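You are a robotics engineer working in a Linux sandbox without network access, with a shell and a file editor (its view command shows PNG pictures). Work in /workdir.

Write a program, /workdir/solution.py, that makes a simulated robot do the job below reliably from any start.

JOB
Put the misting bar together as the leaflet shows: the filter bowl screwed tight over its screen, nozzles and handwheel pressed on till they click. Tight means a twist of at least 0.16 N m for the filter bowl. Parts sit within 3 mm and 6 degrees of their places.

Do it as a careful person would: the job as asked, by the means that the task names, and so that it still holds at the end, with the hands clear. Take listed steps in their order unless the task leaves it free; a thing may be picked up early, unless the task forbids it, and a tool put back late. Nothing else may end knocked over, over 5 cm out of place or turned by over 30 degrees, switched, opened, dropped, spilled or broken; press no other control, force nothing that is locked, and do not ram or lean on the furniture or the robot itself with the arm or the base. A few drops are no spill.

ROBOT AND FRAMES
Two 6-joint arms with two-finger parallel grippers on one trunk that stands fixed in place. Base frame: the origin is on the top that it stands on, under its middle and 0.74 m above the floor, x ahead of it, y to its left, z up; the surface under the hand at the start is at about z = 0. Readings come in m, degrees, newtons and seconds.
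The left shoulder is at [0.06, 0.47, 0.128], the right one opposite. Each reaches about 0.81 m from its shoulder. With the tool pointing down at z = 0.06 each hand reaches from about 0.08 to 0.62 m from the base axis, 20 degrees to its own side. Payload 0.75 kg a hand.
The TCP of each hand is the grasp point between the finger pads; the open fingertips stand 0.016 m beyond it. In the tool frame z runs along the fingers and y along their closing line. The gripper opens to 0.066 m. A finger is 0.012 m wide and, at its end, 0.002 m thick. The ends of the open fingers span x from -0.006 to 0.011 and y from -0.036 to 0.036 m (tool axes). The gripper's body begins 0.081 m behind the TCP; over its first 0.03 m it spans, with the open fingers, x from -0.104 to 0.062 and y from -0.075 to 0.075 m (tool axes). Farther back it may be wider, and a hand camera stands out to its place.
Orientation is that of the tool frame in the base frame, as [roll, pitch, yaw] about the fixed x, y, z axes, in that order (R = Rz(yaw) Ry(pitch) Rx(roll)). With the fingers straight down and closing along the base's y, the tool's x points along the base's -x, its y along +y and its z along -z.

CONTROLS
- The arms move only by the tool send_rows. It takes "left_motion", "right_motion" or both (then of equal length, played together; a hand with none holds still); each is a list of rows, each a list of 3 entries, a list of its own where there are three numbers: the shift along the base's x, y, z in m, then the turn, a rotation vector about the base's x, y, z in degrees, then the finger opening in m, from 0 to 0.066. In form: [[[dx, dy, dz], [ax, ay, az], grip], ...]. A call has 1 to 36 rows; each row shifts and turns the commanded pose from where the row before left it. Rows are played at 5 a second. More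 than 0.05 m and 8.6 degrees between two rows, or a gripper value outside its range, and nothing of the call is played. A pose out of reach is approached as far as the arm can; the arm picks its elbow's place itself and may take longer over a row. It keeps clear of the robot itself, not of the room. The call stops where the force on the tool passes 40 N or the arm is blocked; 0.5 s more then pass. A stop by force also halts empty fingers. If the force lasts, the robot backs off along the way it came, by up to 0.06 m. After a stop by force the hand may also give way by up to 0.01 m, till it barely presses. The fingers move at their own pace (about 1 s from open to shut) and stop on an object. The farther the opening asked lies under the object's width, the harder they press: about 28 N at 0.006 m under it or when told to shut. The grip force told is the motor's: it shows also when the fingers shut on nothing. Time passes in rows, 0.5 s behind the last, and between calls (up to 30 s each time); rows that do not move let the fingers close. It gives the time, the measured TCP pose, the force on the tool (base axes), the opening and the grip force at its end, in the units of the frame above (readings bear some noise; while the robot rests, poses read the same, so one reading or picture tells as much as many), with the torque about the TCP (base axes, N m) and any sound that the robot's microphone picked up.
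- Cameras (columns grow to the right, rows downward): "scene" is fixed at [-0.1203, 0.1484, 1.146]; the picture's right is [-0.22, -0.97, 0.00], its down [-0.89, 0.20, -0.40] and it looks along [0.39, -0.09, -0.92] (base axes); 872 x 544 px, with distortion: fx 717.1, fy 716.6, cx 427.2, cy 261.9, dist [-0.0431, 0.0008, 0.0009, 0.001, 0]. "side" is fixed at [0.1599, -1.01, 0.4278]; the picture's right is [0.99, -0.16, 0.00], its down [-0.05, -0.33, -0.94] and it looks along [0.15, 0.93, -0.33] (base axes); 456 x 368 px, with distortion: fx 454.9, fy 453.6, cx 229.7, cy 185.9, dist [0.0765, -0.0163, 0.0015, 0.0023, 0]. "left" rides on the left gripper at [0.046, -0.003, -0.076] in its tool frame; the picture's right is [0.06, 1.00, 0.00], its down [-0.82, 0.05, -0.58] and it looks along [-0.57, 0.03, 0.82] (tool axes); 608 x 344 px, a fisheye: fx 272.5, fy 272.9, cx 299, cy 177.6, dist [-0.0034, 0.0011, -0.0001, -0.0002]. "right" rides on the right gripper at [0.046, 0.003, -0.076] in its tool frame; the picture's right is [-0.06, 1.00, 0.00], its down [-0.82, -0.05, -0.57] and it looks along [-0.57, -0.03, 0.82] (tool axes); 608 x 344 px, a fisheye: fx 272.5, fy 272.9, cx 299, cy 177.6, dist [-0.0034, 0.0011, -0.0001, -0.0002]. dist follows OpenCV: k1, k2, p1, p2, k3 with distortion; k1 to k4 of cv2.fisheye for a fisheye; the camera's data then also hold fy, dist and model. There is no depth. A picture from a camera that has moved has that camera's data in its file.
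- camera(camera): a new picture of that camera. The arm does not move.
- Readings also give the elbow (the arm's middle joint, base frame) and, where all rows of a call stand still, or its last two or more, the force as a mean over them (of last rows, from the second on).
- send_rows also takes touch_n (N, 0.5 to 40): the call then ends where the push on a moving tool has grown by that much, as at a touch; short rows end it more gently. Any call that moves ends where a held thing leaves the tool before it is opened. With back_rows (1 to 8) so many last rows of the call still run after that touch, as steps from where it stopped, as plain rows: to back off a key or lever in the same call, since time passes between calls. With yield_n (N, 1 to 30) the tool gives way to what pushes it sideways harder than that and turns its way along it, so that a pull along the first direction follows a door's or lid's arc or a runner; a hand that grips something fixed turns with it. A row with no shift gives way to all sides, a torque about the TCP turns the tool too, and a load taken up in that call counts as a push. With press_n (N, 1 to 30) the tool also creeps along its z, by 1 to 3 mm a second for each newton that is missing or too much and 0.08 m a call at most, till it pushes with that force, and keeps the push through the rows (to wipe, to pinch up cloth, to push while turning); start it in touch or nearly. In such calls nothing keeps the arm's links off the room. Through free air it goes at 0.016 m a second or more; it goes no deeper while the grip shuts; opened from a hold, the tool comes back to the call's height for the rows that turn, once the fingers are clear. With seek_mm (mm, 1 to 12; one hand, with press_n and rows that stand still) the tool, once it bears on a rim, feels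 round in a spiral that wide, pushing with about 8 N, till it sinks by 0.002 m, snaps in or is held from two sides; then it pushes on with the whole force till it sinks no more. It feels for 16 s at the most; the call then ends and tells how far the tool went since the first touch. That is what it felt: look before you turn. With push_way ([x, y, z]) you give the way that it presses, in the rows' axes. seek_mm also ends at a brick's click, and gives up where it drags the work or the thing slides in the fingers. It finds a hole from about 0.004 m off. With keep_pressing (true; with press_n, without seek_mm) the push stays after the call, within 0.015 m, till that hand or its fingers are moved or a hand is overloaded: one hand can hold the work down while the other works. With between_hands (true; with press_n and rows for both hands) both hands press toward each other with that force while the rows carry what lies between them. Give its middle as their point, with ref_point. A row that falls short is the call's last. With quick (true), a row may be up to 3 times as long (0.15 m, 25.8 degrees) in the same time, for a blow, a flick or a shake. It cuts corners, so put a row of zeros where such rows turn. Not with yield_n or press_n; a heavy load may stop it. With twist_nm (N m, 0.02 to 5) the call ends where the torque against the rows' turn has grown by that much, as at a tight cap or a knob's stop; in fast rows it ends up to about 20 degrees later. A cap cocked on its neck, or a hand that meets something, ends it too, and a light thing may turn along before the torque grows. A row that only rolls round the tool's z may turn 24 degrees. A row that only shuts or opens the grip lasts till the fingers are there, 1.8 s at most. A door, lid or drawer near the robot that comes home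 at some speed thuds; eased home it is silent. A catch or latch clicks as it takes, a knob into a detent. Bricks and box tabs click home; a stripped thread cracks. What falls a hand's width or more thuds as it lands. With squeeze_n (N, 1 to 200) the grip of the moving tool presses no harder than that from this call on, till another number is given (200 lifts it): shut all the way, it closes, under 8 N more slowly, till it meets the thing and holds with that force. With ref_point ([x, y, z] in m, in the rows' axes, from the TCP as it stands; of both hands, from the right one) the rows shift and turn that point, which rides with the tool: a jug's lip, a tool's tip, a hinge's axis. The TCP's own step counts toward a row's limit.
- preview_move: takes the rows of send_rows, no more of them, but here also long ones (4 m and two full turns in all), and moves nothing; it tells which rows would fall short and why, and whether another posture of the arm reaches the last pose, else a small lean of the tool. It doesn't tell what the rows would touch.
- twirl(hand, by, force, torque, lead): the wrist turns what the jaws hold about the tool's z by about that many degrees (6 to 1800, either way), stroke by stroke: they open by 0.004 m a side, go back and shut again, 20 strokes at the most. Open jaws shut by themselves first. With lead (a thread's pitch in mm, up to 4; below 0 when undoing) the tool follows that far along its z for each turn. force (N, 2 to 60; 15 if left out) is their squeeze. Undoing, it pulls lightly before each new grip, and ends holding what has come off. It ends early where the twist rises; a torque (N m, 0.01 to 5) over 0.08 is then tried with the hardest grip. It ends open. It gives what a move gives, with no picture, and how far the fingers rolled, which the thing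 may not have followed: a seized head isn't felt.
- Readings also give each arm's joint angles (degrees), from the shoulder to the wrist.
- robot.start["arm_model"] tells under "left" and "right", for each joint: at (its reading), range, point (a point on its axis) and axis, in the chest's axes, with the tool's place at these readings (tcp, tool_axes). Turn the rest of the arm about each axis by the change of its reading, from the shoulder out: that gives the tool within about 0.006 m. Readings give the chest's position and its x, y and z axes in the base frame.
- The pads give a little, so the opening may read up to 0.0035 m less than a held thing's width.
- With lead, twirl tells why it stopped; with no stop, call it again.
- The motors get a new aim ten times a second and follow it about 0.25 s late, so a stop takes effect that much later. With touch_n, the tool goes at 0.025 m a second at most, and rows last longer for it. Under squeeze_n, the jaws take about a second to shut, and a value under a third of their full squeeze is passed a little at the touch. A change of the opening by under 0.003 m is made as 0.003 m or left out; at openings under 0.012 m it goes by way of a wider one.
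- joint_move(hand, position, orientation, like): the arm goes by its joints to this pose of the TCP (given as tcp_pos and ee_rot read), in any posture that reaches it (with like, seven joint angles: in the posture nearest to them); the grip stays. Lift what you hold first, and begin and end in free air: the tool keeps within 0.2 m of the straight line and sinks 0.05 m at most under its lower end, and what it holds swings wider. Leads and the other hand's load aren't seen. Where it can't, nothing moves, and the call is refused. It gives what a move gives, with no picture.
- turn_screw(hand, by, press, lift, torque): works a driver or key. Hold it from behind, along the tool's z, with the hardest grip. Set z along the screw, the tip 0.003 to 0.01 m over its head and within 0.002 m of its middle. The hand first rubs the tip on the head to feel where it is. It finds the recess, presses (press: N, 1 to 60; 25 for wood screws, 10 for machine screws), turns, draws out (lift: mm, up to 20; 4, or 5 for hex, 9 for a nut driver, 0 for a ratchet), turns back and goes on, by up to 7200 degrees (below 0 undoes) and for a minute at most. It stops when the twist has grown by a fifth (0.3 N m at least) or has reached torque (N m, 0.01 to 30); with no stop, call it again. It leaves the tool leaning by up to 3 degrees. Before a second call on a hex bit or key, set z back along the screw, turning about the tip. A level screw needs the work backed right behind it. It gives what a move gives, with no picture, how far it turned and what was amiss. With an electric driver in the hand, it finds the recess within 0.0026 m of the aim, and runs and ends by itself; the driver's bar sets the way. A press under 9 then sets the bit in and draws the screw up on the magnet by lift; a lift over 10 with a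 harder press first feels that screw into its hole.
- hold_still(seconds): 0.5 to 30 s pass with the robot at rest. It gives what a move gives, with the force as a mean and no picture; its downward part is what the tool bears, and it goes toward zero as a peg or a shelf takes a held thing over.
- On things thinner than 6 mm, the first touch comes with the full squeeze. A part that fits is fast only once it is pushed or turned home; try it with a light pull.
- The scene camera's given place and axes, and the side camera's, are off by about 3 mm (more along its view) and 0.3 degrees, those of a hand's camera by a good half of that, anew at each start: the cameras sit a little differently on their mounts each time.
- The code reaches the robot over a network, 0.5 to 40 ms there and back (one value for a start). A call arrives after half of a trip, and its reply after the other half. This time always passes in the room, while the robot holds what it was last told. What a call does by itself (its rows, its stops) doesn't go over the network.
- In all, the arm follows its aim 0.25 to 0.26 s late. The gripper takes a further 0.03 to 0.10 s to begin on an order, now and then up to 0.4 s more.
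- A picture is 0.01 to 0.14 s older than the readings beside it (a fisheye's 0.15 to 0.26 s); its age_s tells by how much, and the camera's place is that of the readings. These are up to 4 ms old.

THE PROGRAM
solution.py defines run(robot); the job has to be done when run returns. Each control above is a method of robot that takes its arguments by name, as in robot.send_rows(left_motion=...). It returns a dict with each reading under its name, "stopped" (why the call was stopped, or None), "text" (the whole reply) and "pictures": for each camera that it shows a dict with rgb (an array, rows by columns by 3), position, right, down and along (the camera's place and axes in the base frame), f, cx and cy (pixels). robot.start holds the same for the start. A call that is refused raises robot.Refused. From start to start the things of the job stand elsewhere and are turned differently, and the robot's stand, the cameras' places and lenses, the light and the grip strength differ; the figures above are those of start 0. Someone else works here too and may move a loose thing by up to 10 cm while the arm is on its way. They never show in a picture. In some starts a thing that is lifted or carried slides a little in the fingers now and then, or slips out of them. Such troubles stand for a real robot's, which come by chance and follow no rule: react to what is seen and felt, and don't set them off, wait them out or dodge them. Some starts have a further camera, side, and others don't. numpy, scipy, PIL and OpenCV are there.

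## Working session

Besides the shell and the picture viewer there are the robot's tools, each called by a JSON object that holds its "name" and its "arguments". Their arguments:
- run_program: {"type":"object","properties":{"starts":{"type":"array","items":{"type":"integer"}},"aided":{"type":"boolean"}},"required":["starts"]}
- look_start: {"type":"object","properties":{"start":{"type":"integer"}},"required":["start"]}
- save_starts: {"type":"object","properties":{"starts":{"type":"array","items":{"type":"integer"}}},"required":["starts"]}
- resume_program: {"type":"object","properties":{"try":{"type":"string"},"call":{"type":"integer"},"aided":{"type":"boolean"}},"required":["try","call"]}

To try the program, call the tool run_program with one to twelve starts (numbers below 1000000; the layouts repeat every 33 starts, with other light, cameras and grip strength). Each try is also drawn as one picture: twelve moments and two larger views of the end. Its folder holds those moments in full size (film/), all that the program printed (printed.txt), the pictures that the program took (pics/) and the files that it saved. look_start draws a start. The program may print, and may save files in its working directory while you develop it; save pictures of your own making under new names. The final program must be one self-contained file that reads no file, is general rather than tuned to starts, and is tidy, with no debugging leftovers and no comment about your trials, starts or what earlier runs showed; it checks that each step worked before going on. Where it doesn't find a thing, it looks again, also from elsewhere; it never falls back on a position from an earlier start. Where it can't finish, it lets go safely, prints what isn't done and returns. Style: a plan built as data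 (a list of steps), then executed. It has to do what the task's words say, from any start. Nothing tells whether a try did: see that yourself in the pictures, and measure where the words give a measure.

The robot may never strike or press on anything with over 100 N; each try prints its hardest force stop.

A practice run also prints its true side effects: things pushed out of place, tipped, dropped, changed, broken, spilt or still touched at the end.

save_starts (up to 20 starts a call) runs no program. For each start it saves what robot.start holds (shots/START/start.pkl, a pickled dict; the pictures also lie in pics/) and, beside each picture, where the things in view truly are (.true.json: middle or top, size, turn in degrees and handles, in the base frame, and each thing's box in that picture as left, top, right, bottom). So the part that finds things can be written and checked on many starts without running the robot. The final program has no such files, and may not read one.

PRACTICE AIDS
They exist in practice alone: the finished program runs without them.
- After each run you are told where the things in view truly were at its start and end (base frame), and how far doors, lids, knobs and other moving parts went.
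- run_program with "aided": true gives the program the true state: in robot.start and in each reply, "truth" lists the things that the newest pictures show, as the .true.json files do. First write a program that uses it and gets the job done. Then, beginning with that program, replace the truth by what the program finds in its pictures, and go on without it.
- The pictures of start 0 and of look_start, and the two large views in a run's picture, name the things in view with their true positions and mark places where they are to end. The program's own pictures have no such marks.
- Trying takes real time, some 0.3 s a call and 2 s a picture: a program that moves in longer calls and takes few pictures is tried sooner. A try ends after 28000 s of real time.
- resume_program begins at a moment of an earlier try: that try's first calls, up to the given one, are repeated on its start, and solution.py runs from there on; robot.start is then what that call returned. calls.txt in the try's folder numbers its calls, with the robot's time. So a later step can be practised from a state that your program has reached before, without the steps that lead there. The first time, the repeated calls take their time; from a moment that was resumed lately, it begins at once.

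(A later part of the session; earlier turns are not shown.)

```bash
cd /workdir/dev && cat job.py
```

```text
from grasp import *

SQUEEZE = {SCREEN: 15, BOWL: 20}
TIGHT = 0.28


class Seat:
    """Where a part belongs, in the pipe's frame (mm). The part meets it so much higher (entry), is sighted from higher
    still (hover) and is pushed down with up to so many newtons, under which the fingers may slide along it (give).
    It may stand on another seat's part (base)."""

    def __init__(self, name, kind, x, z, entry, hover, force, clicks=False, give=1.5, base=None):
        self.name, self.kind, self.T, self.force, self.clicks, self.base = name, kind, at(x, 0, z), force, clicks, base
        self.entry, self.hover, self.give = entry * MM, hover * MM, give * MM


WHEEL_SEAT = Seat("the handwheel", WHEEL, STEM, 66.5, 13, 38, 34, clicks=True)
SCREEN_SEAT = Seat("the filter screen", SCREEN, HEAD, 56.5, 11, 33, 9)
THREAD = Seat("the filter bowl", BOWL, HEAD, 65, 10, 67, 4)
BOWL_SEAT = Seat("the tight filter bowl", BOWL, HEAD, 56.5, 12, 75, 0)
RISER_SEATS = [Seat("riser %d" % (i + 1), RISER, x, 47, 23, 42, 27, give=9) for i, x in enumerate(SOCKETS)]
NOZZLE_SEATS = [Seat("nozzle %d" % (i + 1), NOZZLE, x, 127, 10.5, 30, 34, clicks=True, base=RISER_SEATS[i])
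                for i, x in enumerate(SOCKETS)]


def seat_point(bench, seat):
    return apply(bench.gauge.pipe() @ seat.T, seat.kind.middle)


def fits(opening, grip):
    return abs(opening / MM - grip.width + 1) < 4


def check_grip(arm):
    if not fits(arm.opening, arm.held.grip):
        raise Trouble("the %s has slipped" % arm.held.kind.name)


def take(bench, part, grasp, doubt):
    """Sight a part from just before it, go in and close the fingers on it."""
    arm, kind = grasp.arm, part.kind
    bench.reach(arm, backed(part.T @ grasp.G, stand_off(kind, grasp.G)))
    for again in (False, True):
        view = hand_picture(bench, arm)
        look, before = finder(bench, view), part.middle
        score, part.T = look.follow(kind, part.T, doubt(look))
        say('    pre', where(part), score, (part.middle - before) * 1000, keep('pre', view, bench, (kind, part.T)))  #dbg
        if score < (0.35 if len(bench.mishaps_near(before)) > 1 else 0.48):
            raise Trouble("the %s is not where it was" % kind.name)
        if again or np.linalg.norm(part.middle - before) < 5 * MM:
            break
        arm.slide(backed(part.T @ grasp.G, stand_off(kind, grasp.G)))
    T = part.T @ grasp.G
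    arm.fingers_to(grasp.opening)
    arm.slide(backed(T, 0.008 + kind.radius * abs(grasp.G[2, 0]) / 2), step=0.009)
    arm.settle(PAD, T[:3, 2], 1.5 * MM)
    arm.slide(T, step=0.005)
    st(arm, 'at grasp')  #dbg
    if np.linalg.norm(arm.miss(PAD)) < 6 * MM:
        arm.fingers_to(0, squeeze_n=SQUEEZE.get(kind, 200))
    st(arm, 'shut')  #dbg
    if arm.grip or not fits(arm.opening, grasp.grip):
        arm.fingers_to(grasp.opening)
        arm.slide(backed(T, stand_off(kind, grasp.G)))
        raise Trouble("the fingers did not get round the %s as they should" % kind.name)
    arm.held = between_pads(Part(kind, inv(arm.tool) @ part.T), grasp.grip)
    mark_held(bench, arm)


def between_pads(part, grip):
    """The pads have set the part midway between them, and its axis parallel or square to them."""
    middle, axis = apply(part.T, UP * grip.height * MM), part.T[:3, 2]
    R = turn(np.cross(axis, unit(axis * ([0, 1, 0] if grip.by_ends else [1, 0, 1])))) @ part.T[:3, :3]
    part.T, part.grip = pose(R, middle * [1, 0, 1] - R[:, 2] * grip.height * MM), grip
    return part


def pick(bench, seat):
    """Find a loose part for the seat and lift it."""
    if not any(part.kind is seat.kind for part in bench.loose):
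        search(bench, seat.kind)
    part = min((part for part in bench.loose if part.kind is seat.kind),
               key=lambda part: len(bench.mishaps_near(part.middle)) - part.score)
    grasp = None
    try:
        part = look_closely(bench, bench.nearest_arms(part.middle)[0], part)
        grasp = best_grasp(bench, part, seat)
        say('  grasp', where(part), grasp.arm.name, grasp.cost, 'slant %.0f' % np.degrees(np.arctan2(-grasp.G[2, 0], -grasp.G[2, 2])), grasp.opening * 1000)  #dbg
        take(bench, part, grasp, lambda look: look.doubt(part.kind, part.T, 0.002, 4))
    except Trouble:
        bench.mishaps.append(pose((part.T @ grasp.G)[:3, :3] if grasp else np.eye(3), part.middle))
        raise
    bench.loose.remove(part)
    if cup_round(part.kind, part.T):
        bench.cups.append(rod(13, 0, 16, part.T))
    arm = grasp.arm
    arm.slide(shifted(arm.target, UP * 0.025), step=0.006)
    check_grip(arm)
    return arm


def draw_back(bench, arm, grip, distance):
    """Open the fingers from a grip and draw them back along their length, as far as the arm can."""
    arm.held = None
    arm.fingers_to(let_go_width(grip))
    for T in (backed(arm.target, share * distance) for share in (1, 0.7, 0.4)):
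        if arm.chain.inverse(T)[1][0] > 0:
            arm.slide(T, step=0.009)
            break
    bench.spread(arm)


def let_go(bench, arm):
    draw_back(bench, arm, arm.held.grip, stand_off(arm.held.kind, inv(arm.held.T)))


def set_down(bench, arm, owner):
    """Put the held part where the owner can take it."""
    part, rest = arm.held, best_rest(bench, arm, owner)
    say('  set down', where(Part(part.kind, rest)))  #dbg
    bench.reach(arm, shifted(rest, UP * 0.035) @ inv(part.T))
    sight_held(bench, arm, hand_picture(bench, arm))
    arm.slide(shifted(rest, UP * 0.006) @ inv(part.T))
    arm.settle(apply(part.T, part.kind.middle), near=1.5 * MM)
    arm.slide(shifted(rest, -UP * MM) @ inv(part.T), step=0.003)
    bench.loose.append(Part(part.kind, rest))
    let_go(bench, arm)


def hand_over(bench, giver):
    """Pass a part that is held by its foot to the other hand."""
    part, (P, grasp) = giver.held, best_meeting(bench, giver)
    bench.reach(giver, P @ inv(part.T))
    sight_held(bench, giver, hand_picture(bench, giver))
    take(bench, Part(part.kind, giver.tool @ part.T), grasp, lambda look: doubt_about(part.kind.middle, [3, 3, 0.01], 0.003))
    let_go(bench, giver)
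    bench.park(giver)
    check_grip(grasp.arm)


def fetch(bench, seat):
    """Get a part into a hand in such a way that it can be seated: that arm, and the part's pose on the seat."""
    for _ in range(5):
        arm = next((arm for arm in bench.arms if arm.held), None) or pick(bench, seat)
        G = inv(arm.held.T)
        cost = rate_seating(bench, arm, seat, arm.held.grip, G) + bench.rng.random(len(SPINS)) * 0.3 * bench.tries
        say('  seating', arm.name, cost.min())  #dbg
        if cost.min() < DETOUR + 1 + 0.3 * bench.tries and arm.held.score > 0:
            return arm, seat.T @ SPINS[cost.argmin()]
        if min(arm.held.grip.slants) > 135 and arm.held.score > 0:
            hand_over(bench, arm)
        else:
            set_down(bench, arm, bench.nearest_arms(seat_point(bench, seat))[0])
    raise Trouble("no grasp lets %s be seated" % seat.name)


def line_up(bench, arm, seat, place):
    """Sight the part and the pipe from above the seat, and stop just over it. Gives the tool's pose when seated."""
    part = arm.held

    def seated():
        return bench.gauge.pipe() @ place @ inv(part.T)

    for _ in range(4):
        before, view = seated(), hand_picture(bench, arm)
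        check_grip(arm)
        if not sight_held(bench, arm, view) and bench.tries < 4:
            part.score = 0
            raise Trouble("the %s has shifted in the fingers" % part.kind.name)
        check_pipe(bench, view)
        change = gap(before, seated())
        if np.linalg.norm(change[3:]) < 3 * MM and np.linalg.norm(change[:3]) < np.radians(4):
            break
        arm.slide(shifted(seated(), UP * seat.hover))
    arm.slide(shifted(seated(), UP * (seat.entry + 4 * MM)), step=0.006)
    arm.settle(part.T[:3, 3])
    st(arm, 'lined up')  #dbg
    return seated()


def upward_force(arm):
    return arm.reply[arm.name + "_ft_force"][2]


def bear_down(arm, seat, T, point):
    """Push straight down toward the tool's pose T, ever harder, following the part as it sinks. Gives how high that
    point of the tool ended, and whether the part went home: with a click, or else by bearing the full push down there."""
    def height():
        return (apply(arm.tool, point) - apply(T, point))[2]

    clicks, opening, push, aim, borne = arm.clicks, arm.opening, 0, seat.entry - 2.5 * MM, False
    try:
        while push < 45 and height() > -seat.give - 3 * MM:
            before = height()
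            aim = min(aim, before - 3 * MM)
            arm.slide(shifted(T, UP * aim), step=0.004, push=-UP * push)
            force, stuck = upward_force(arm), before - height() < 0.8 * MM
            say('      push', push, 'h', height() * 1000, 'side', (apply(arm.tool, point) - apply(T, point))[:2] * 1000, np.array(arm.reply[arm.name + '_ft_force']), 'open', arm.opening * 1000)  #dbg
            borne = stuck and force > seat.force
            on_rim = stuck and force > 15 and height() > seat.entry - 1.5 * MM
            sliding = not stuck and force > 15 and height() < -seat.give or abs(arm.opening - opening) > 1.5 * MM
            if borne or on_rim or sliding or seat.clicks and arm.clicks > clicks:
                break
            if stuck or before - height() < 3 * MM and force > 5:
                push += np.clip(seat.force + 2 - force, 2 * stuck, 7 if force < 15 else 5)
    except Trouble:
        borne = True
    arm.slide(shifted(T, UP * height()), step=0.02)
    clicked = seat.clicks and arm.clicks > clicks
    return height(), clicked or borne and -seat.give - 2 * MM < height() < 2 * MM and not (seat.clicks and arm.held)


def stands_in(bench, arm, seat):
    """Whether the held part, wherever a push has made it slide in the fingers, is straight and well down on its seat."""
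    seen = seat.force < 12 or sight_held(bench, arm, hand_picture(bench, arm))
    offset = inv(bench.gauge.pipe() @ seat.T) @ arm.tool @ arm.held.T
    return seen and offset[2, 2] > 0.98 and -4 * MM < offset[2, 3] < seat.entry - 3 * MM


def comes_free(arm):
    """Lift the held part a little, and push it back if it turns out to be stuck."""
    T = arm.target
    for lift in (3, 6, 9, 12):
        arm.slide(shifted(T, UP * lift * MM))
        st(arm, 'lift %d' % lift)  #dbg
        if upward_force(arm) < -7:
            arm.slide(T, push=-UP * 12)
            arm.slide(T)
            return False
    return True


def insert(bench, seat, arm, place):
    """Bring the held part onto its seat, push it down and let go."""
    part = arm.held
    bench.reach(arm, shifted(bench.gauge.pipe() @ place @ inv(part.T), UP * seat.hover))
    for _ in range(3):
        T = line_up(bench, arm, seat, place)
        bench.begun.add(seat)
        try:
            height, home = bear_down(arm, seat, T, part.T[:3, 3])
            stays = home or stands_in(bench, arm, seat) or not comes_free(arm)
        except Trouble:
            home, stays = False, True
        if stays:
            bench.fitted[seat] = Part(seat.kind, seat.T)
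            if home:
                bench.home.add(seat)
            return let_go(bench, arm)
        arm.slide(shifted(T, UP * seat.hover), step=0.006)
        if height < -seat.give - 3 * MM:
            break
    check_grip(arm)
    set_down(bench, arm, arm)
    raise Trouble("%s does not go onto its seat" % seat.name)


def press(bench, seat, high):
    """Press a part that stands so much too high home, with the fingertips on its top. Whether it went home."""
    kind, tip = seat.kind, np.array([3, 0, 16.3]) * MM
    opening, options = 0.019 * (kind is SCREEN), []
    for arm in bench.arms:
        for slant in (0, -15, -30):
            T = bench.gauge.pipe() @ seat.T @ SPINS @ hold(Grip(kind.length / MM, 0, (), 16.3), slant)
            cost = rate_poses(bench, arm, [T, shifted(T, UP * 0.06)], hand_balls(opening), bench.obstacles(arm, seat, True))
            far = np.linalg.norm(T[0, :3, 3] - arm.chain.shoulder)
            options.append((cost.min() - slant / 15 + 2 * far, arm, inv(bench.gauge.pipe()) @ T[cost.argmin()]))
    cost, arm, place = min(options, key=lambda option: option[0])
    if not np.isfinite(cost):
        raise Trouble("%s cannot be reached" % seat.name)
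    bench.reach(arm, shifted(bench.gauge.pipe() @ place, UP * 0.06))
    check_pipe(bench, hand_picture(bench, arm))
    T = bench.gauge.pipe() @ place
    arm.fingers_to(opening, squeeze_n=10)
    arm.slide(shifted(T, UP * (max(high, 0) + 7 * MM)))
    arm.settle(tip)
    height, home = bear_down(arm, seat, T, tip)
    arm.slide(shifted(T, UP * 0.06))
    bench.spread(arm)
    return home and height > -4 * MM


def views_of(bench, point, distance):
    """Hand cameras' pictures of a point: from where a hand is if it is near, then aslant from several sides."""
    arms = [arm for arm in bench.nearest_arms(point) if not arm.held]
    for arm in arms:
        if np.linalg.norm(apply(inv(arm.tool), point) - UP * 0.09) < 0.06:
            yield hand_picture(bench, arm)
    for twist in (0, 45, -45):
        view = look_at(bench, arms, point, distance, twist=twist, lean=35)
        if view is not None:
            yield view


def height_on_seat(bench, view, seat):
    """How far a picture shows the seat's part to stand too high, or None if it does not show it there."""
    for share in (0.1, 0.7):
        score, offset = sight_seat(bench, view, seat, share * seat.entry)
        if score > 0.45 and offset[2, 2] > np.cos(np.radians(5)) and np.linalg.norm(offset[:2, 3]) < 3 * MM:
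            return offset[2, 3]
    return None


def inspect(bench, seat, enough=3 * MM):
    """How far the seat's part stands too high, or None if none is there; one view is enough if it shows it that low."""
    heights = []
    for view in views_of(bench, seat_point(bench, seat), 0.06 + 0.5 * seat.kind.length):
        check_pipe(bench, view)
        heights += [high for high in [height_on_seat(bench, view, seat)] if high is not None]
        if len(heights) > 1 or heights and heights[0] < enough:
            break
    return min(heights) if heights else None


def fit(bench, seat):
    """Put a part on its seat and home, going on from wherever an earlier attempt got to."""
    hands_free = not any(arm.held for arm in bench.arms)
    high = inspect(bench, seat) if seat in bench.begun and hands_free else None
    if high is None:
        bench.forget(seat)
        if seat.base and seat in bench.begun and hands_free:
            fit(bench, seat.base)
        insert(bench, seat, *fetch(bench, seat))
        high = inspect(bench, seat, 3 * MM if seat in bench.home else 1)
    bench.fitted[seat] = Part(seat.kind, seat.T)
    if seat is THREAD:
        done = high is not None
    else:
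        done = seat in bench.home and high is not None and high < 3 * MM
        if not done and press(bench, seat, seat.entry if high is None else high):
            bench.home.add(seat)
            done = (inspect(bench, seat) or 0) < 3 * MM
    if not done:
        if high is None:
            bench.forget(seat)
        raise Trouble("%s is not home on its seat" % seat.name)


def twist(arm):
    """The torque that the tool meets against a turn about its z."""
    return -arm.tool[:3, 2] @ arm.reply[arm.name + "_ft_torque"]


def regrip(arm, T, roll, squeeze):
    """Open the fingers round the bowl, turn the wrist back to this angle and close them again. Gives the twist that
    is read while the wrist turns freely."""
    arm.fingers_to(0.055)
    arm.regain_aim()
    arm.slide(T @ about_z(gap(T, arm.target)[2]), rest=0)
    arm.roll(roll - 6 - np.degrees(arm.goal[5]) * arm.chain.sense, rest=0)
    arm.roll(6, 3)
    free = twist(arm)
    arm.settle(np.zeros(3), near=1.3 * MM)
    arm.fingers_to(0, squeeze_n=squeeze)
    st(arm, 'regrip %.2f' % free)  #dbg
    if not fits(arm.opening, BOWL.grips[0]):
        raise Trouble("the fingers did not close on the filter bowl as they should")
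    return free


def run_down(arm, T):
    """One light stroke; whether the bowl came to a stop in it."""
    regrip(arm, T, -135, 12)
    arm.slide(arm.target, push=-UP * 3, rest=0)
    try:
        arm.roll(270, twist_nm=0.1)
    except Trouble as stop:  #dbg
        say('     stop', stop, twist(arm), np.degrees(arm.q[5]))  #dbg
        return True  #dbg
    except Trouble:
        return True
    say('     stroke', twist(arm))  #dbg
    return False


def turn_tight(arm, T):
    """One slow stroke with the hardest grip; whether it made the bowl tight."""
    free, twists = regrip(arm, T, -45, 200), [0]
    arm.slide(arm.target, push=-UP * 6, rest=0)
    while len(twists) < 25 and np.mean(twists[-2:]) < TIGHT:
        arm.roll(4, 2)
        twists.append(twist(arm) - free)
    say('     turn', np.array(twists))  #dbg
    return np.mean(twists[-2:]) >= TIGHT


def tighten(bench):
    """Screw the bowl down till it stops, then turn it on till it is tight, and see that it is down on its seat."""
    bench.forget(BOWL_SEAT)
    if bench.tries and inspect(bench, BOWL_SEAT, 1) is None:
        fit(bench, THREAD)
    bench.fitted[THREAD] = Part(BOWL, THREAD.T)
    arm, G = bench.nearest_arms(seat_point(bench, THREAD))[0], hold(BOWL.grips[0], 0, aside=0)
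    places = THREAD.T @ SPINS @ G
    place = places[np.abs(arm.chain.inverse(bench.gauge.pipe() @ places)[0][:, 5]).argmin()]
    bench.reach(arm, backed(bench.gauge.pipe() @ place, stand_off(BOWL, G)))
    check_pipe(bench, hand_picture(bench, arm))
    T = bench.gauge.pipe() @ place
    arm.slide(T, step=0.009)
    sunk = (shifted(T, -UP * min(2 * stroke, 8) * MM) for stroke in range(12))
    tight = any(run_down(arm, low) and turn_tight(arm, low) for low in sunk)
    arm.slide(arm.target, rest=0)
    draw_back(bench, arm, BOWL.grips[0], stand_off(BOWL, G))
    if not tight:
        raise Trouble("the filter bowl does not get tight")
    bench.fitted[BOWL_SEAT] = Part(BOWL, BOWL_SEAT.T)
    del bench.fitted[THREAD]
    high = inspect(bench, BOWL_SEAT, 2.5 * MM)
    if high is None or high > 3 * MM:
        raise Trouble("the filter bowl is not down on its seat")


def check_all(bench):
    """See from afar that the parts are still in their places, and attend to any that is in doubt."""
    view = overview(bench)
    for seat in [WHEEL_SEAT, BOWL_SEAT] + NOZZLE_SEATS:
        high = height_on_seat(bench, view, seat)
        if high is None or high > 3 * MM:
            if seat is not BOWL_SEAT:
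                fit(bench, seat)
            elif inspect(bench, seat) is None:
                raise Trouble("the filter bowl is no longer on its seat")


def clear_hands(bench):
    """Set down whatever is held and draw both arms back."""
    for arm in bench.arms:
        if arm.held:
            set_down(bench, arm, arm)
        bench.park(arm)


def recover(bench):
    """Free the fingers, see what they still hold and look over the table again."""
    for arm in bench.arms:
        if arm.held and arm.opening < 2.5 * MM:
            arm.held = None
        elif arm.held and not fits(arm.opening, arm.held.grip):
            arm.held.grip, arm.held.score = arm.held.kind.grips[0]._replace(width=arm.opening / MM + 1), 0
        if not arm.held and arm.grip < arm.opening - MM:
            arm.fingers_to(arm.opening + 0.012)
    survey(bench)


Step = namedtuple("Step", "title action arguments", defaults=[()])
PLAN = [Step("look over the table", survey),
        *[Step("learn the %s arm's errors" % name, calibrate, (name,)) for name in HANDS],
        Step("find the parts", survey),
        Step("press the handwheel on", fit, (WHEEL_SEAT,)),
        Step("put the screen into the filter head", fit, (SCREEN_SEAT,)),
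        Step("put the bowl over the screen", fit, (THREAD,)),
        Step("screw the bowl tight", tighten),
        *[Step("push %s into its socket" % seat.name, fit, (seat,)) for seat in RISER_SEATS],
        *[Step("press %s on" % seat.name, fit, (seat,)) for seat in NOZZLE_SEATS],
        Step("check the finished bar", check_all),
        Step("draw the hands back", clear_hands)]


def carry_out(bench, step, attempts=8):
    """Try a step till it has worked; otherwise give the last trouble."""
    for bench.tries in range(attempts):
        say('STEP', step.title, bench.tries, '(real %d s)' % (time.time() - T0))  #dbg
        try:
            if bench.tries:
                recover(bench)
            step.action(bench, *step.arguments)
            return None
        except Trouble as trouble:
            say('TROUBLE', trouble)  #dbg
            reason = str(trouble)
    return reason


def run(robot):
    bench = Bench(robot)
    for i, step in enumerate(PLAN):
        reason = carry_out(bench, step)
        if reason:
            carry_out(bench, Step("let go", clear_hands), 3)
            print("Stopped: %s. Not done: %s." % (reason, "; ".join(left.title for left in PLAN[i:])))
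            return
    print("The misting bar is put together.")
```

```bash
cd /workdir/dev && cat core.py bench.py grasp.py
```

```text
from collections import namedtuple

import cv2
import numpy as np
from scipy.linalg import block_diag
from scipy.sparse.csgraph import dijkstra
from scipy.spatial import ConvexHull
from scipy.spatial.transform import Rotation

MM = 0.001
UP = np.array([0.0, 0.0, 1.0])


def unit(v):
    v = np.asarray(v, float)
    return v / np.maximum(np.linalg.norm(v, axis=-1, keepdims=True), 1e-12)


def turn(w):
    return Rotation.from_rotvec(w).as_matrix()


def rotvec(R):
    return Rotation.from_matrix(R).as_rotvec()


def pose(R=np.eye(3), p=(0, 0, 0)):
    T = np.eye(4)
    T[:3, :3], T[:3, 3] = R, p
    return T


def inv(T):
    return pose(T[:3, :3].T, -T[:3, :3].T @ T[:3, 3])


def apply(T, X):
    return np.asarray(X, float) @ T[:3, :3].T + T[:3, 3]


def nudge(v):
    """The pose that turns by v[:3] and shifts by v[3:]."""
    return pose(turn(v[:3]), v[3:])


def gap(A, B):
    """The six numbers v with A @ nudge(v) = B."""
    D = inv(A) @ B
    return np.r_[rotvec(D[:3, :3]), D[:3, 3]]


class View:
    """A picture with its lens; points are given in the camera's frame."""

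    def __init__(self, pic):
        self.rgb = np.ascontiguousarray(pic["rgb"])
        self.h, self.w = self.rgb.shape[:2]
        self.f = np.array([pic["f"], pic.get("fy", pic["f"])])
        self.c = np.array([pic["cx"], pic["cy"]])
        self.dist = np.r_[pic.get("dist", ()), np.zeros(5)]
        self.fisheye = pic.get("model") == "fisheye"
        axes = np.stack([pic["right"], pic["down"], pic["along"]], 1)
        self.given = pose(Rotation.from_matrix(axes).as_matrix(), pic["position"])
        self.img = self.rgb.astype(np.float32)

    def project(self, X):
        d = self.dist
        x, y, z = X[..., 0], X[..., 1], X[..., 2]
        if self.fisheye:
            r = np.hypot(x, y) + 1e-12
            t = np.arctan2(r, z)
            q = t * t
            s = t * (1 + q * (d[0] + q * (d[1] + q * (d[2] + q * d[3])))) / r
            u, v = x * s, y * s
        else:
            z = np.maximum(z, 1e-3)
            x, y = x / z, y / z
            q = np.minimum(x * x + y * y, 2.0)
            s = 1 + q * (d[0] + q * (d[1] + q * d[4]))
            u = x * s + 2 * d[2] * x * y + d[3] * (q + 2 * x * x)
            v = y * s + d[2] * (q + 2 * y * y) + 2 * d[3] * x * y
        return np.stack([u, v], -1) * self.f + self.c

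    def rays(self, uv):
        want = np.asarray(uv, float)
        aim = (want - self.c) / self.f
        for _ in range(4):
            if self.fisheye:
                t = np.linalg.norm(aim, axis=-1, keepdims=True) + 1e-12
                D = np.concatenate([aim * np.sin(t) / t, np.cos(t)], -1)
            else:
                D = unit(np.concatenate([aim, np.ones_like(aim[..., :1])], -1))
            aim = aim + (want - self.project(D)) / self.f
        return D


def sample(img, uv):
    """Bilinear look-up of an image at pixel places of any shape."""
    flat = uv.reshape(-1, 2).astype(np.float32)
    n = len(flat)
    grid = np.zeros((n // 1024 + 1, 1024, 2), np.float32)
    grid.reshape(-1, 2)[:n] = flat
    out = cv2.remap(img, grid, None, cv2.INTER_LINEAR, borderMode=cv2.BORDER_CONSTANT)
    return out.reshape((-1,) + img.shape[2:])[:n].reshape(uv.shape[:-1] + img.shape[2:])


class Lathe:
    """A solid of revolution about its frame's z. The profile, (radius, height, colour of the next stretch) in mm,
    runs up the outside from the foot."""

    def __init__(self, profile, frame=np.eye(4), creases=None):
        self.r = np.array([p[0] for p in profile]) * MM
        self.z = np.array([p[1] for p in profile]) * MM
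        self.colour = np.array([p[2] for p in profile[:-1]])
        self.frame = frame
        along = unit(np.stack([np.diff(self.r), np.diff(self.z)], 1))
        self.normal = np.stack([along[:, 1], -along[:, 0]], 1)
        self.creases = [i for i in range(len(self.r)) if self.r[i] > 0] if creases is None else creases

    def hit(self, eye, D):
        """Distance, colour and normal where rays from the eye first meet the solid."""
        R = self.frame[:3, :3]
        e, d = (eye - self.frame[:3, 3]) @ R, D @ R
        dist, colour, normal = np.full(len(D), np.inf), np.zeros(len(D), int), np.zeros((len(D), 3))
        mid = np.array([0, 0, (self.z.min() + self.z.max()) / 2]) - e
        near = np.flatnonzero(mid @ mid - (d @ mid) ** 2 < self.r.max() ** 2 + np.ptp(self.z) ** 2 / 4)
        if not len(near):
            return dist, colour, normal
        d = d[near]
        dz = np.diff(self.z)
        dz = np.where(np.abs(dz) < 1e-5, 1e-5, dz)
        k = np.diff(self.r) / dz
        m = self.r[:-1] + k * (e[2] - self.z[:-1])
        a = (d[:, :2] ** 2).sum(1)[:, None] - (k * d[:, 2:]) ** 2
        b = (d[:, :2] @ e[:2])[:, None] - m * k * d[:, 2:]
        root = b * b - a * (e[:2] @ e[:2] - m * m)
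        a = np.where(np.abs(a) < 1e-14, 1e-14, a)
        t = (-b[..., None] + np.sqrt(np.maximum(root, 0))[..., None] * [-1, 1]) / a[..., None]
        part = (e[2] + t * d[:, 2, None, None] - self.z[:-1, None]) / dz[:, None]
        t = np.where((root[..., None] > 0) & (part >= 0) & (part <= 1) & (t > 0), t, np.inf).min(2)
        seg = t.argmin(1)
        dist[near], colour[near] = t.min(1), self.colour[seg]
        radial = unit(e[:2] + d[:, :2] * np.minimum(dist[near], 9)[:, None])
        normal[near] = np.c_[radial * self.normal[seg, :1], self.normal[seg, 1]] @ R.T
        return dist, colour, normal

    def edges(self, eye, step):
        """Points and tangents along the creases and the outline seen from the eye."""
        e = apply(inv(self.frame), eye)
        base, far = np.arctan2(e[1], e[0]), np.hypot(e[0], e[1]) + 1e-9
        P, T = [], []
        for i in self.creases:
            n = max(8, int(2 * np.pi * round(self.r[i], 3) / step))
            a = base + (np.arange(n) + 0.5) * 2 * np.pi / n
            P.append(np.stack([self.r[i] * np.cos(a), self.r[i] * np.sin(a), np.full(n, self.z[i])], 1))
            T.append(np.stack([-np.sin(a), np.cos(a), np.zeros(n)], 1))
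        for i, (nr, nz) in enumerate(self.normal):
            cos = (self.r[i] - nz / nr * (e[2] - self.z[i])) / far if nr > 0.2 else 2
            if abs(cos) < 1:
                n = max(1, int(np.hypot(self.r[i + 1] - self.r[i], self.z[i + 1] - self.z[i]) / step))
                for a in base + np.arccos(cos) * np.array([-1, 1]):
                    ends = np.stack([self.r[i:i + 2] * np.cos(a), self.r[i:i + 2] * np.sin(a), self.z[i:i + 2]], 1)
                    P.append(ends[0] + (np.arange(n)[:, None] + 0.5) / n * (ends[1] - ends[0]))
                    T.append(np.tile(unit(ends[1] - ends[0]), (n, 1)))
        if not P:
            return np.zeros((0, 3)), np.zeros((0, 3))
        return apply(self.frame, np.vstack(P)), np.vstack(T) @ self.frame[:3, :3].T


class Hull:
    """A convex solid round some corners (mm); lines names the pairs of corners that count as edges."""

    def __init__(self, corners, colour, lines=(), frame=np.eye(4)):
        self.corners, self.colour, self.lines = apply(frame, np.array(corners) * MM), colour, lines
        self.planes = ConvexHull(self.corners).equations

    def hit(self, eye, D):
        rate = D @ self.planes[:, :3].T
        t = -(self.planes[:, :3] @ eye + self.planes[:, 3]) / np.where(np.abs(rate) < 1e-12, 1e-12, rate)
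        entries = np.where(rate < -1e-12, t, -np.inf)
        enter, leave = entries.max(1), np.where(rate < -1e-12, np.inf, t).min(1)
        dist = np.where((enter < leave) & (enter > 0), enter, np.inf)
        return dist, np.full(len(D), self.colour), self.planes[entries.argmax(1), :3]

    def edges(self, eye, step):
        P, T = [np.zeros((0, 3))], [np.zeros((0, 3))]
        for a, b in (self.corners[list(line)] for line in self.lines):
            n = max(1, int(np.linalg.norm(b - a) / step / 1.5))
            P.append(a + (np.arange(n)[:, None] + 0.5) / n * (b - a))
            T.append(np.tile(unit(b - a), (n, 1)))
        return np.vstack(P), np.vstack(T)


def block(lo, hi, colour, rim=False, frame=np.eye(4)):
    """A box between two corners (mm); with rim, the rim of its top counts as edges."""
    ring = [(lo[0], lo[1]), (hi[0], lo[1]), (hi[0], hi[1]), (lo[0], hi[1])]
    lines = [(0, 1), (1, 2), (2, 3), (3, 0)] if rim else []
    return Hull([(x, y, z) for z in (hi[2], lo[2]) for x, y in ring], colour, lines, frame)


class Moved:
    """A solid as it is met by rays in another frame, in which its own lies at T."""

    def __init__(self, solid, T):
        self.solid, self.T = solid, T

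    def hit(self, eye, D):
        dist, colour, normal = self.solid.hit(apply(inv(self.T), eye), D @ self.T[:3, :3])
        return dist, colour, normal @ self.T[:3, :3].T


def cast(solids, eye, D):
    """Distance, colour, normal and solid's number at the first hit of each ray."""
    dist, colour = np.full(len(D), np.inf), np.zeros(len(D), int)
    normal, which = np.zeros((len(D), 3)), np.full(len(D), -1)
    for i, solid in enumerate(solids):
        t, c, n = solid.hit(eye, D)
        k = t < dist
        dist[k], colour[k], normal[k], which[k] = t[k], c[k], n[k], i
    return dist, colour, normal, which
from rig import *
from marks import *

PARKED = np.radians([0, -25, 95, 0, 80, 0])
CLUTTER = Prism([-2000, -2000, -500], [2000, 2000, 65])
STOCK = {WHEEL: 1, SCREEN: 1, BOWL: 1, RISER: 4, NOZZLE: 4}


def pointing(heading, lean=0.0, cant=0.0):
    """The tool's axes: fingers down, leant toward the heading and canted sideways (degrees), its camera beyond."""
    return Rotation.from_euler("ZYX", [heading, -lean, cant], degrees=True).as_matrix() @ np.diag([-1.0, 1, -1])


class Bench:
    """What is known of the table and the arms, and how to move there."""

    def __init__(self, robot):
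        self.robot, self.rng = robot, np.random.default_rng(0)
        self.gauge = Gauge(robot.start, {name: Chain(robot.start, name) for name in HANDS})
        self.arms = left, right = [Arm(robot, name, self.gauge) for name in HANDS]
        left.other, right.other = right, left
        self.greys = {name: table_grey(View(robot.start["pictures"][name])) for name in HANDS + ("scene",)}
        self.leaflet, self.boards, self.cups, self.cloth, self.loose = None, [], [], [], []
        self.fitted, self.begun, self.home, self.mishaps, self.tries = {}, set(), set(), [], 0

    @property
    def floors(self):
        plate = [] if self.gauge.pipe_guess is None else [Prism([-168, -45, 0], [183, 45, 8], self.gauge.pipe())]
        return [TABLE] + plate + [Prism([-110, -100, 0], [110, 100, 8], T) for T in self.boards]

    def floor(self, X):
        """The height of the table, board or plate under some points."""
        return 0.008 * np.any([floor.distance(X * [1, 1, 0] + UP * 0.004) < -MM for floor in self.floors], 0)

    def pipe_solids(self):
        return PIPE + [solid for part in self.fitted.values() for solid in part.kind.solids_at(part.T)]

    def things(self, but=None):
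        """All that stands on the floors; but is a loose part or a seat to leave out."""
        things = FIXTURES + self.cups + [r for part in self.loose if part is not but for r in part.kind.rods(part.T)]
        if self.leaflet is not None:
            face = self.leaflet @ at(-101) @ pose(turn([0, np.pi / 6, 0]))
            things += [Prism([0, -213, 0], [170, 213, 312], face)]
        if self.gauge.pipe_guess is not None:
            T = self.gauge.pipe()
            things += [Prism([-182, -17, 0], [180, 17, 46], T), rod(16, 0, 55, T @ at(STEM)), rod(9, 0, 80, T @ at(STEM)),
                       rod(23, 0, 68, T @ at(HEAD))] + [rod(11, 0, 71, T @ at(x)) for x in SOCKETS]
            things += [r for seat, part in self.fitted.items() if seat is not but for r in part.kind.rods(T @ part.T)]
        return things

    def obstacles(self, arm, but=None, parked=False):
        """The things and the other arm, as it stands or else parked."""
        other = arm.other
        balls = hand_balls(0)[:16] if parked or np.abs(other.goal - PARKED).max() < 0.2 else self.load(other)
        limbs = arm_balls(other.chain, PARKED if parked else other.q, balls)[0]
        return self.things(but) + [rod(r, -r, r, at(x, y, z)) for x, y, z, r in limbs / MM] + stand(other.chain)

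    def load(self, arm):
        """Balls for the gripper and what it holds."""
        return np.vstack([hand_balls(arm.opening)] + ([arm.held.kind.balls(arm.held.T)] if arm.held else []))

    def room(self, arm, Q, balls, obstacles):
        """The arm's clearance in each posture, with these balls on its tool."""
        body = arm_balls(arm.chain, Q, balls)
        own = np.linalg.norm(body[:, 13:29, None, :3] - body[:, None, :9, :3], axis=3) - body[:, 13:29, None, 3] - 0.03
        return np.minimum.reduce([clearance(body, obstacles), clearance(body[:, 9:], stand(arm.chain)), own.min((1, 2))])

    def travel(self, arm, goal):
        """Go to a posture through free air."""
        balls, obstacles = self.load(arm), self.obstacles(arm) + self.floors
        ends = np.array([arm.goal, goal])
        lists = (obstacles, [CLUTTER])
        at_ends = [self.room(arm, ends, balls, things) for things in lists]

        def is_free(a, b):
            Q = np.linspace(a, b, 3 + int(np.abs(b - a).max() / 0.03))
            away = np.linalg.norm((Q[:, None] - ends) * [1, 1, 1, 0.5, 0.5, 0.25], axis=2)
            return all((self.room(arm, Q, balls, things) >= np.minimum(0.02, (room + 0.06 * away).min(1) - slack)).all()
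                       for things, room, slack in zip(lists, at_ends, (MM, 0.01)))

        path = ends if is_free(*ends) else None
        for _ in range(3 if path is None else 0):
            lifts = [shifted(T, UP * h) for T in arm.chain.forward(ends)[2] for h in (0.03, 0.07, 0.12, 0.18)]
            Q = np.vstack([arm.chain.inverse(lifts)[0], PARKED])
            pairs = self.rng.integers(len(Q), size=(2, 50))
            Q = np.vstack([Q, np.where(self.rng.random((50, 6)) < 0.5, Q[pairs[0]], Q[pairs[1]])])
            Q = Q[(arm.chain.room(Q) > 0) & (self.room(arm, Q, balls, obstacles) > 0.01)]
            path = route(*ends, Q, is_free)
            if path is not None:
                break
        if path is None:
            raise Trouble("there is no free way for the %s arm" % arm.name)
        for i, q in enumerate(path):
            if i:
                arm.swing(q, rest=2 * (i == len(path) - 1 or not arm.aim_known))
            if not arm.aim_known and self.room(arm, arm.q, balls, obstacles)[0] > 0.015:
                arm.regain_aim()

    def lifted(self, arm, T, least=0.0):
        """The tool's pose raised, by at least so much, till it is in free air or nothing more is gained."""
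        heights, balls = np.arange(0, 0.145, 0.01), self.load(arm)
        ups = np.array([shifted(T, UP * h) for h in heights])
        Q, slack = arm.chain.inverse(ups)
        room = self.room(arm, Q, balls, self.obstacles(arm) + self.floors)
        worth = (np.minimum(room, 0.02) + 0.3 * np.minimum(clearance(carried(ups, balls), [CLUTTER]), 0.02)
                 + np.minimum(heights - least, 0) - 0.01 * heights)
        reached = (np.minimum.accumulate(slack) > min(slack[0], 0) - 0.02) & (np.abs(Q - Q[0]).max(1) < 1.2)
        return ups[np.where(reached, worth, -np.inf).argmax()]

    def rise(self, arm, least=0.0):
        T = self.lifted(arm, arm.target, least)
        if T[2, 3] > arm.target[2, 3] + MM:
            arm.slide(T)
        self.spread(arm)

    def reach(self, arm, T):
        """Bring the tool to a pose: up, across and down, with the other arm out of the way unless it holds a part."""
        if not arm.other.held:
            self.park(arm.other)
        self.rise(arm)
        above = self.lifted(arm, T)
        self.travel(arm, arm.chain.inverse(above)[0][0])
        if above[2, 3] > T[2, 3] + MM:
            arm.slide(T)

    def spread(self, arm):
        """Open empty fingers wide, once they have room."""
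        if not arm.held and arm.grip < arm.WIDEST:
            if self.room(arm, arm.q, hand_balls(arm.WIDEST), self.obstacles(arm) + self.floors)[0] > 3 * MM:
                arm.fingers_to(arm.WIDEST)

    def park(self, arm):
        if np.abs(arm.goal - PARKED).max() > 0.15:
            self.rise(arm)
            self.travel(arm, PARKED)

    def viewpoint(self, arm, point, distance, twist=0, lean=0, cant=0):
        """A free pose of the tool, as near as may be to this twist, lean and cant, that has the point well in view."""
        way = point - arm.chain.shoulder
        heading = np.degrees(np.arctan2(way[1], way[0]))
        tries = np.array([(a, b, c, d) for a in (0, -25, 25, -50, 50, -90, 90) for b in (0, -15, 15, 30, 45)
                          for c in (0, -20, 20) for d in (0, 0.04, 0.09)])
        axes = [pointing(heading + twist + a, lean + b, cant + c) for a, b, c, _ in tries]
        T = np.array([pose(R, point - R @ [0.012, 0, distance + more]) for R, more in zip(axes, tries[:, 3])])
        Q, slack = arm.chain.inverse(T)
        room = self.room(arm, Q, self.load(arm), self.obstacles(arm, parked=True) + self.floors + [CLUTTER])
        cost = np.abs(tries) @ [0.005, 0.015, 0.015, 12] - 10 * room
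        cost[(slack < 0.05) | (room < 0.012) | (np.abs(Q[:, 3]) > 2.4)] = np.inf
        return T[cost.argmin()] if np.isfinite(cost.min()) else None

    def nearest_arms(self, point):
        return sorted(self.arms, key=lambda arm: np.linalg.norm(point - arm.chain.shoulder))

    def mishaps_near(self, point):
        """The tool's poses of grasps that failed near a point."""
        return [T for T in self.mishaps if np.linalg.norm(point - T[:3, 3]) < 0.03]

    def forget(self, seat):
        self.fitted.pop(seat, None)
        self.home.discard(seat)
from look import *

SPINS = np.array([about_z(a) for a in np.radians(np.arange(0, 360, 10))])
SLANTS = sorted({side * slant for slant in (0, 15, 30, 45, 60, 75, 90, 110, 130, 150) for side in (-1, 1)} | {180}, key=abs)
DETOUR = 3.0
Grasp = namedtuple("Grasp", "cost arm grip G opening")


def hold(grip, slant, aside=3):
    """The tool's pose in a part's frame; slant is the angle (degrees) of the fingers from the part's axis."""
    a = np.radians(slant)
    R = np.array([[-np.cos(a), 0, np.sin(a)], [0, 1, 0], [-np.sin(a), 0, -np.cos(a)]])
    if grip.by_ends:
        R = R @ turn(UP * np.pi / 2)
    return pose(R, (UP * grip.height - R @ [aside, 0, grip.depth]) * MM)


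def backed(T, distance):
    return T @ pose(p=[0, 0, -distance])


def stand_off(kind, G):
    """How far the tool has to draw back from the pose G on a part to be clear of it and see it."""
    return 0.045 + max((np.array([0, kind.length]) - G[2, 3]) * -G[2, 2]) + 0.5 * kind.radius * abs(G[2, 0])


def let_go_width(grip):
    return min(Arm.WIDEST, (grip.width + 10) * MM)


def rate_poses(bench, arm, ways, balls, obstacles):
    """A cost for each tool pose, given the poses on its way in (ways[0] are the poses themselves); infinite where the
    arm cannot go. Room, level jaws and easy joints count for a pose."""
    ways = np.array(ways)
    Q, slack = arm.chain.inverse(ways)
    Q, slack = Q.reshape(len(ways), -1, 6), slack.reshape(len(ways), -1).min(0)
    cost = np.full(len(slack), np.inf)
    k = np.flatnonzero((slack > 0.04) & (np.abs(Q[..., 3]).max(0) < 2.75) & (np.ptp(Q, axis=0).max(1) < 0.7))
    if len(k):
        graze = 0.5 - clearance(carried(ways[0, k], balls), bench.floors, 0.5 * MM) / MM
        k = k[graze < 3]
        cost[k] = graze[graze < 3]
    if len(k):
        room = bench.room(arm, Q[:, k].reshape(-1, 6), balls, obstacles).reshape(len(ways), -1).min(0)
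        soft = np.maximum(clearance(carried(ways[0, k], balls), bench.cloth), -0.01)
        strain = 0.15 * Q[0, k, 3] ** 2 + 0.04 * Q[0, k, 5] ** 2 + 0.4 * np.exp(-slack[k] / 0.15)
        risk = 2.5 * np.exp(-np.maximum(room, 0) / 0.005) + np.exp(-soft / 0.01) + 8 * ways[0, k, 2, 1] ** 2
        cost[k] += np.where(room > 0, risk + strain, np.inf)
    return cost


def rate_seating(bench, arm, seat, grip, G):
    """The cost of bringing a part, held at G, to its seat for each of the spins."""
    T = bench.gauge.pipe() @ seat.T @ SPINS @ G
    ways = [T, shifted(T, UP * seat.entry), shifted(T, UP * seat.hover), backed(T, 0.025), backed(T, 0.05)]
    cost = rate_poses(bench, arm, ways, hand_balls(let_go_width(grip)), bench.obstacles(arm, seat, parked=True))
    return cost + 0.8 * (1 + G[2, 2]) + 0.3 * (G[2, 0] < -0.1)


def best_grasp(bench, part, seat):
    """The grasp of a loose part that is best for taking it and then seating it, if need be after a regrasp."""
    best, kind = Grasp(np.inf, None, None, None, None), part.kind
    for arm in bench.nearest_arms(part.middle):
        obstacles = bench.obstacles(arm, part, parked=True)
        for grip, slant in [(g, s) for g in kind.grips for s in SLANTS if g.slants[0] <= abs(s) <= g.slants[1]]:
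            G = hold(grip, slant)
            onward = min(rate_seating(bench, arm, seat, grip, G).min(), DETOUR + 0.2 * abs(G[2, 2])) + 1.5 * grip.by_ends
            for play, short, penalty in ((18, 0, 0), (9, 0, 0.5), (14, 2.5, 0.8), (7, 2.5, 1.4)):
                if onward + penalty < best.cost:
                    T, opening = part.T @ SPINS @ backed(G, short * MM), min((grip.width + play) * MM, Arm.WIDEST)
                    ways = [T, shifted(T, UP * 0.03)] + [backed(T, k * stand_off(kind, G)) for k in (0.3, 0.6, 1)]
                    cost = rate_poses(bench, arm, ways, hand_balls(opening), obstacles) + onward + penalty
                    for failed in bench.mishaps_near(part.middle):
                        cost += 2.5 * np.exp(3 * ((T[:, :3, :3] * failed[:3, :3]).sum((1, 2)) - 3))
                    if cost.min() < best.cost:
                        best = Grasp(cost.min(), arm, grip, inv(part.T) @ T[cost.argmin()], opening)
    if best.arm is None:
        raise Trouble("the %s cannot be reached" % kind.name)
    return best


def best_rest(bench, arm, owner):
    """The pose in which to set the held part down so that the owner can easily take it: in the open, standing or
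    lying with its top toward the owner; failing that, leaning low."""
    part, things = arm.held, bench.things() + bench.floors[1:] + stand(owner.chain)
    spots = np.array([(x, y, 0.0) for x in np.arange(0.02, 0.56, 0.02) for y in np.arange(-0.4, 0.41, 0.02)])
    room = clearance(np.c_[spots + UP * 0.02, np.zeros(len(spots))][:, None], things + bench.cloth, 0.1)
    far = [np.linalg.norm(spots - a.chain.shoulder * [1, 1, 0], axis=1) for a in (owner, arm)]
    worth = room - 0.3 * np.abs(far[0] - 0.42) - 0.6 * np.maximum(far[1] - 0.48, 0) + 0.01 * bench.rng.random(len(spots))
    poses, extra = [], []
    for i in np.argsort(-worth)[:24:2]:
        toward = unit((owner.chain.shoulder - spots[i]) * [1, 1, 0])
        for T in part.kind.rests + part.kind.resting(60) + part.kind.resting(45):
            stands, lies = T[2, 2] > 0.9 and part.kind is not RISER, abs(T[2, 2]) < 0.1
            if stands or -0.1 < T[2, 2] < 0.9 and T[:3, 2] @ toward > 0.3:
                spins = SPINS if stands else SPINS[::3]
                unrest = -1 if stands else 1.5 * (1 - T[:3, 2] @ toward) + (0 if lies else 6 + 4 * T[2, 2])
                poses += list(shifted(T, spots[i]) @ spins)
                extra += [unrest - 30 * worth[i]] * len(spins)
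    T = np.array(poses) @ inv(part.T)
    ways = [T, shifted(T, UP * 0.04), backed(T, 0.05)]
    cost = rate_poses(bench, arm, ways, hand_balls(let_go_width(part.grip)), bench.obstacles(arm, parked=True)) + extra
    if not np.isfinite(cost.min()):
        raise Trouble("there is no place to set the %s down" % part.kind.name)
    return poses[cost.argmin()]


def best_meeting(bench, giver):
    """Where the giver best holds out its part, top first, and the other arm's grasp of it there."""
    part, taker, options = giver.held, giver.other, []
    grip, toward = part.kind.grips[0], np.sign(taker.chain.shoulder[1])
    for x, z, rise in [(x, z, rise) for x in (0.24, 0.32) for z in (0.26, 0.32) for rise in (0, 20)]:
        P = pose(turn([-toward * np.radians(90 - rise), 0, 0]), [x, 0, z])
        costs = []
        for arm, G in ((giver, inv(part.T)), (taker, hold(grip, 0))):
            T = P @ SPINS @ G
            costs.append(rate_poses(bench, arm, [T, backed(T, 0.06)], hand_balls(Arm.WIDEST), bench.things()))
        spins = [SPINS[cost.argmin()] for cost in costs]
        options.append((P @ spins[0], Grasp(sum(cost.min() for cost in costs), taker, grip,
                                            inv(spins[0]) @ spins[1] @ hold(grip, 0), Arm.WIDEST)))
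    P, grasp = min(options, key=lambda option: option[1].cost)
    if not np.isfinite(grasp.cost):
        raise Trouble("the hands cannot meet")
    return P, grasp
```

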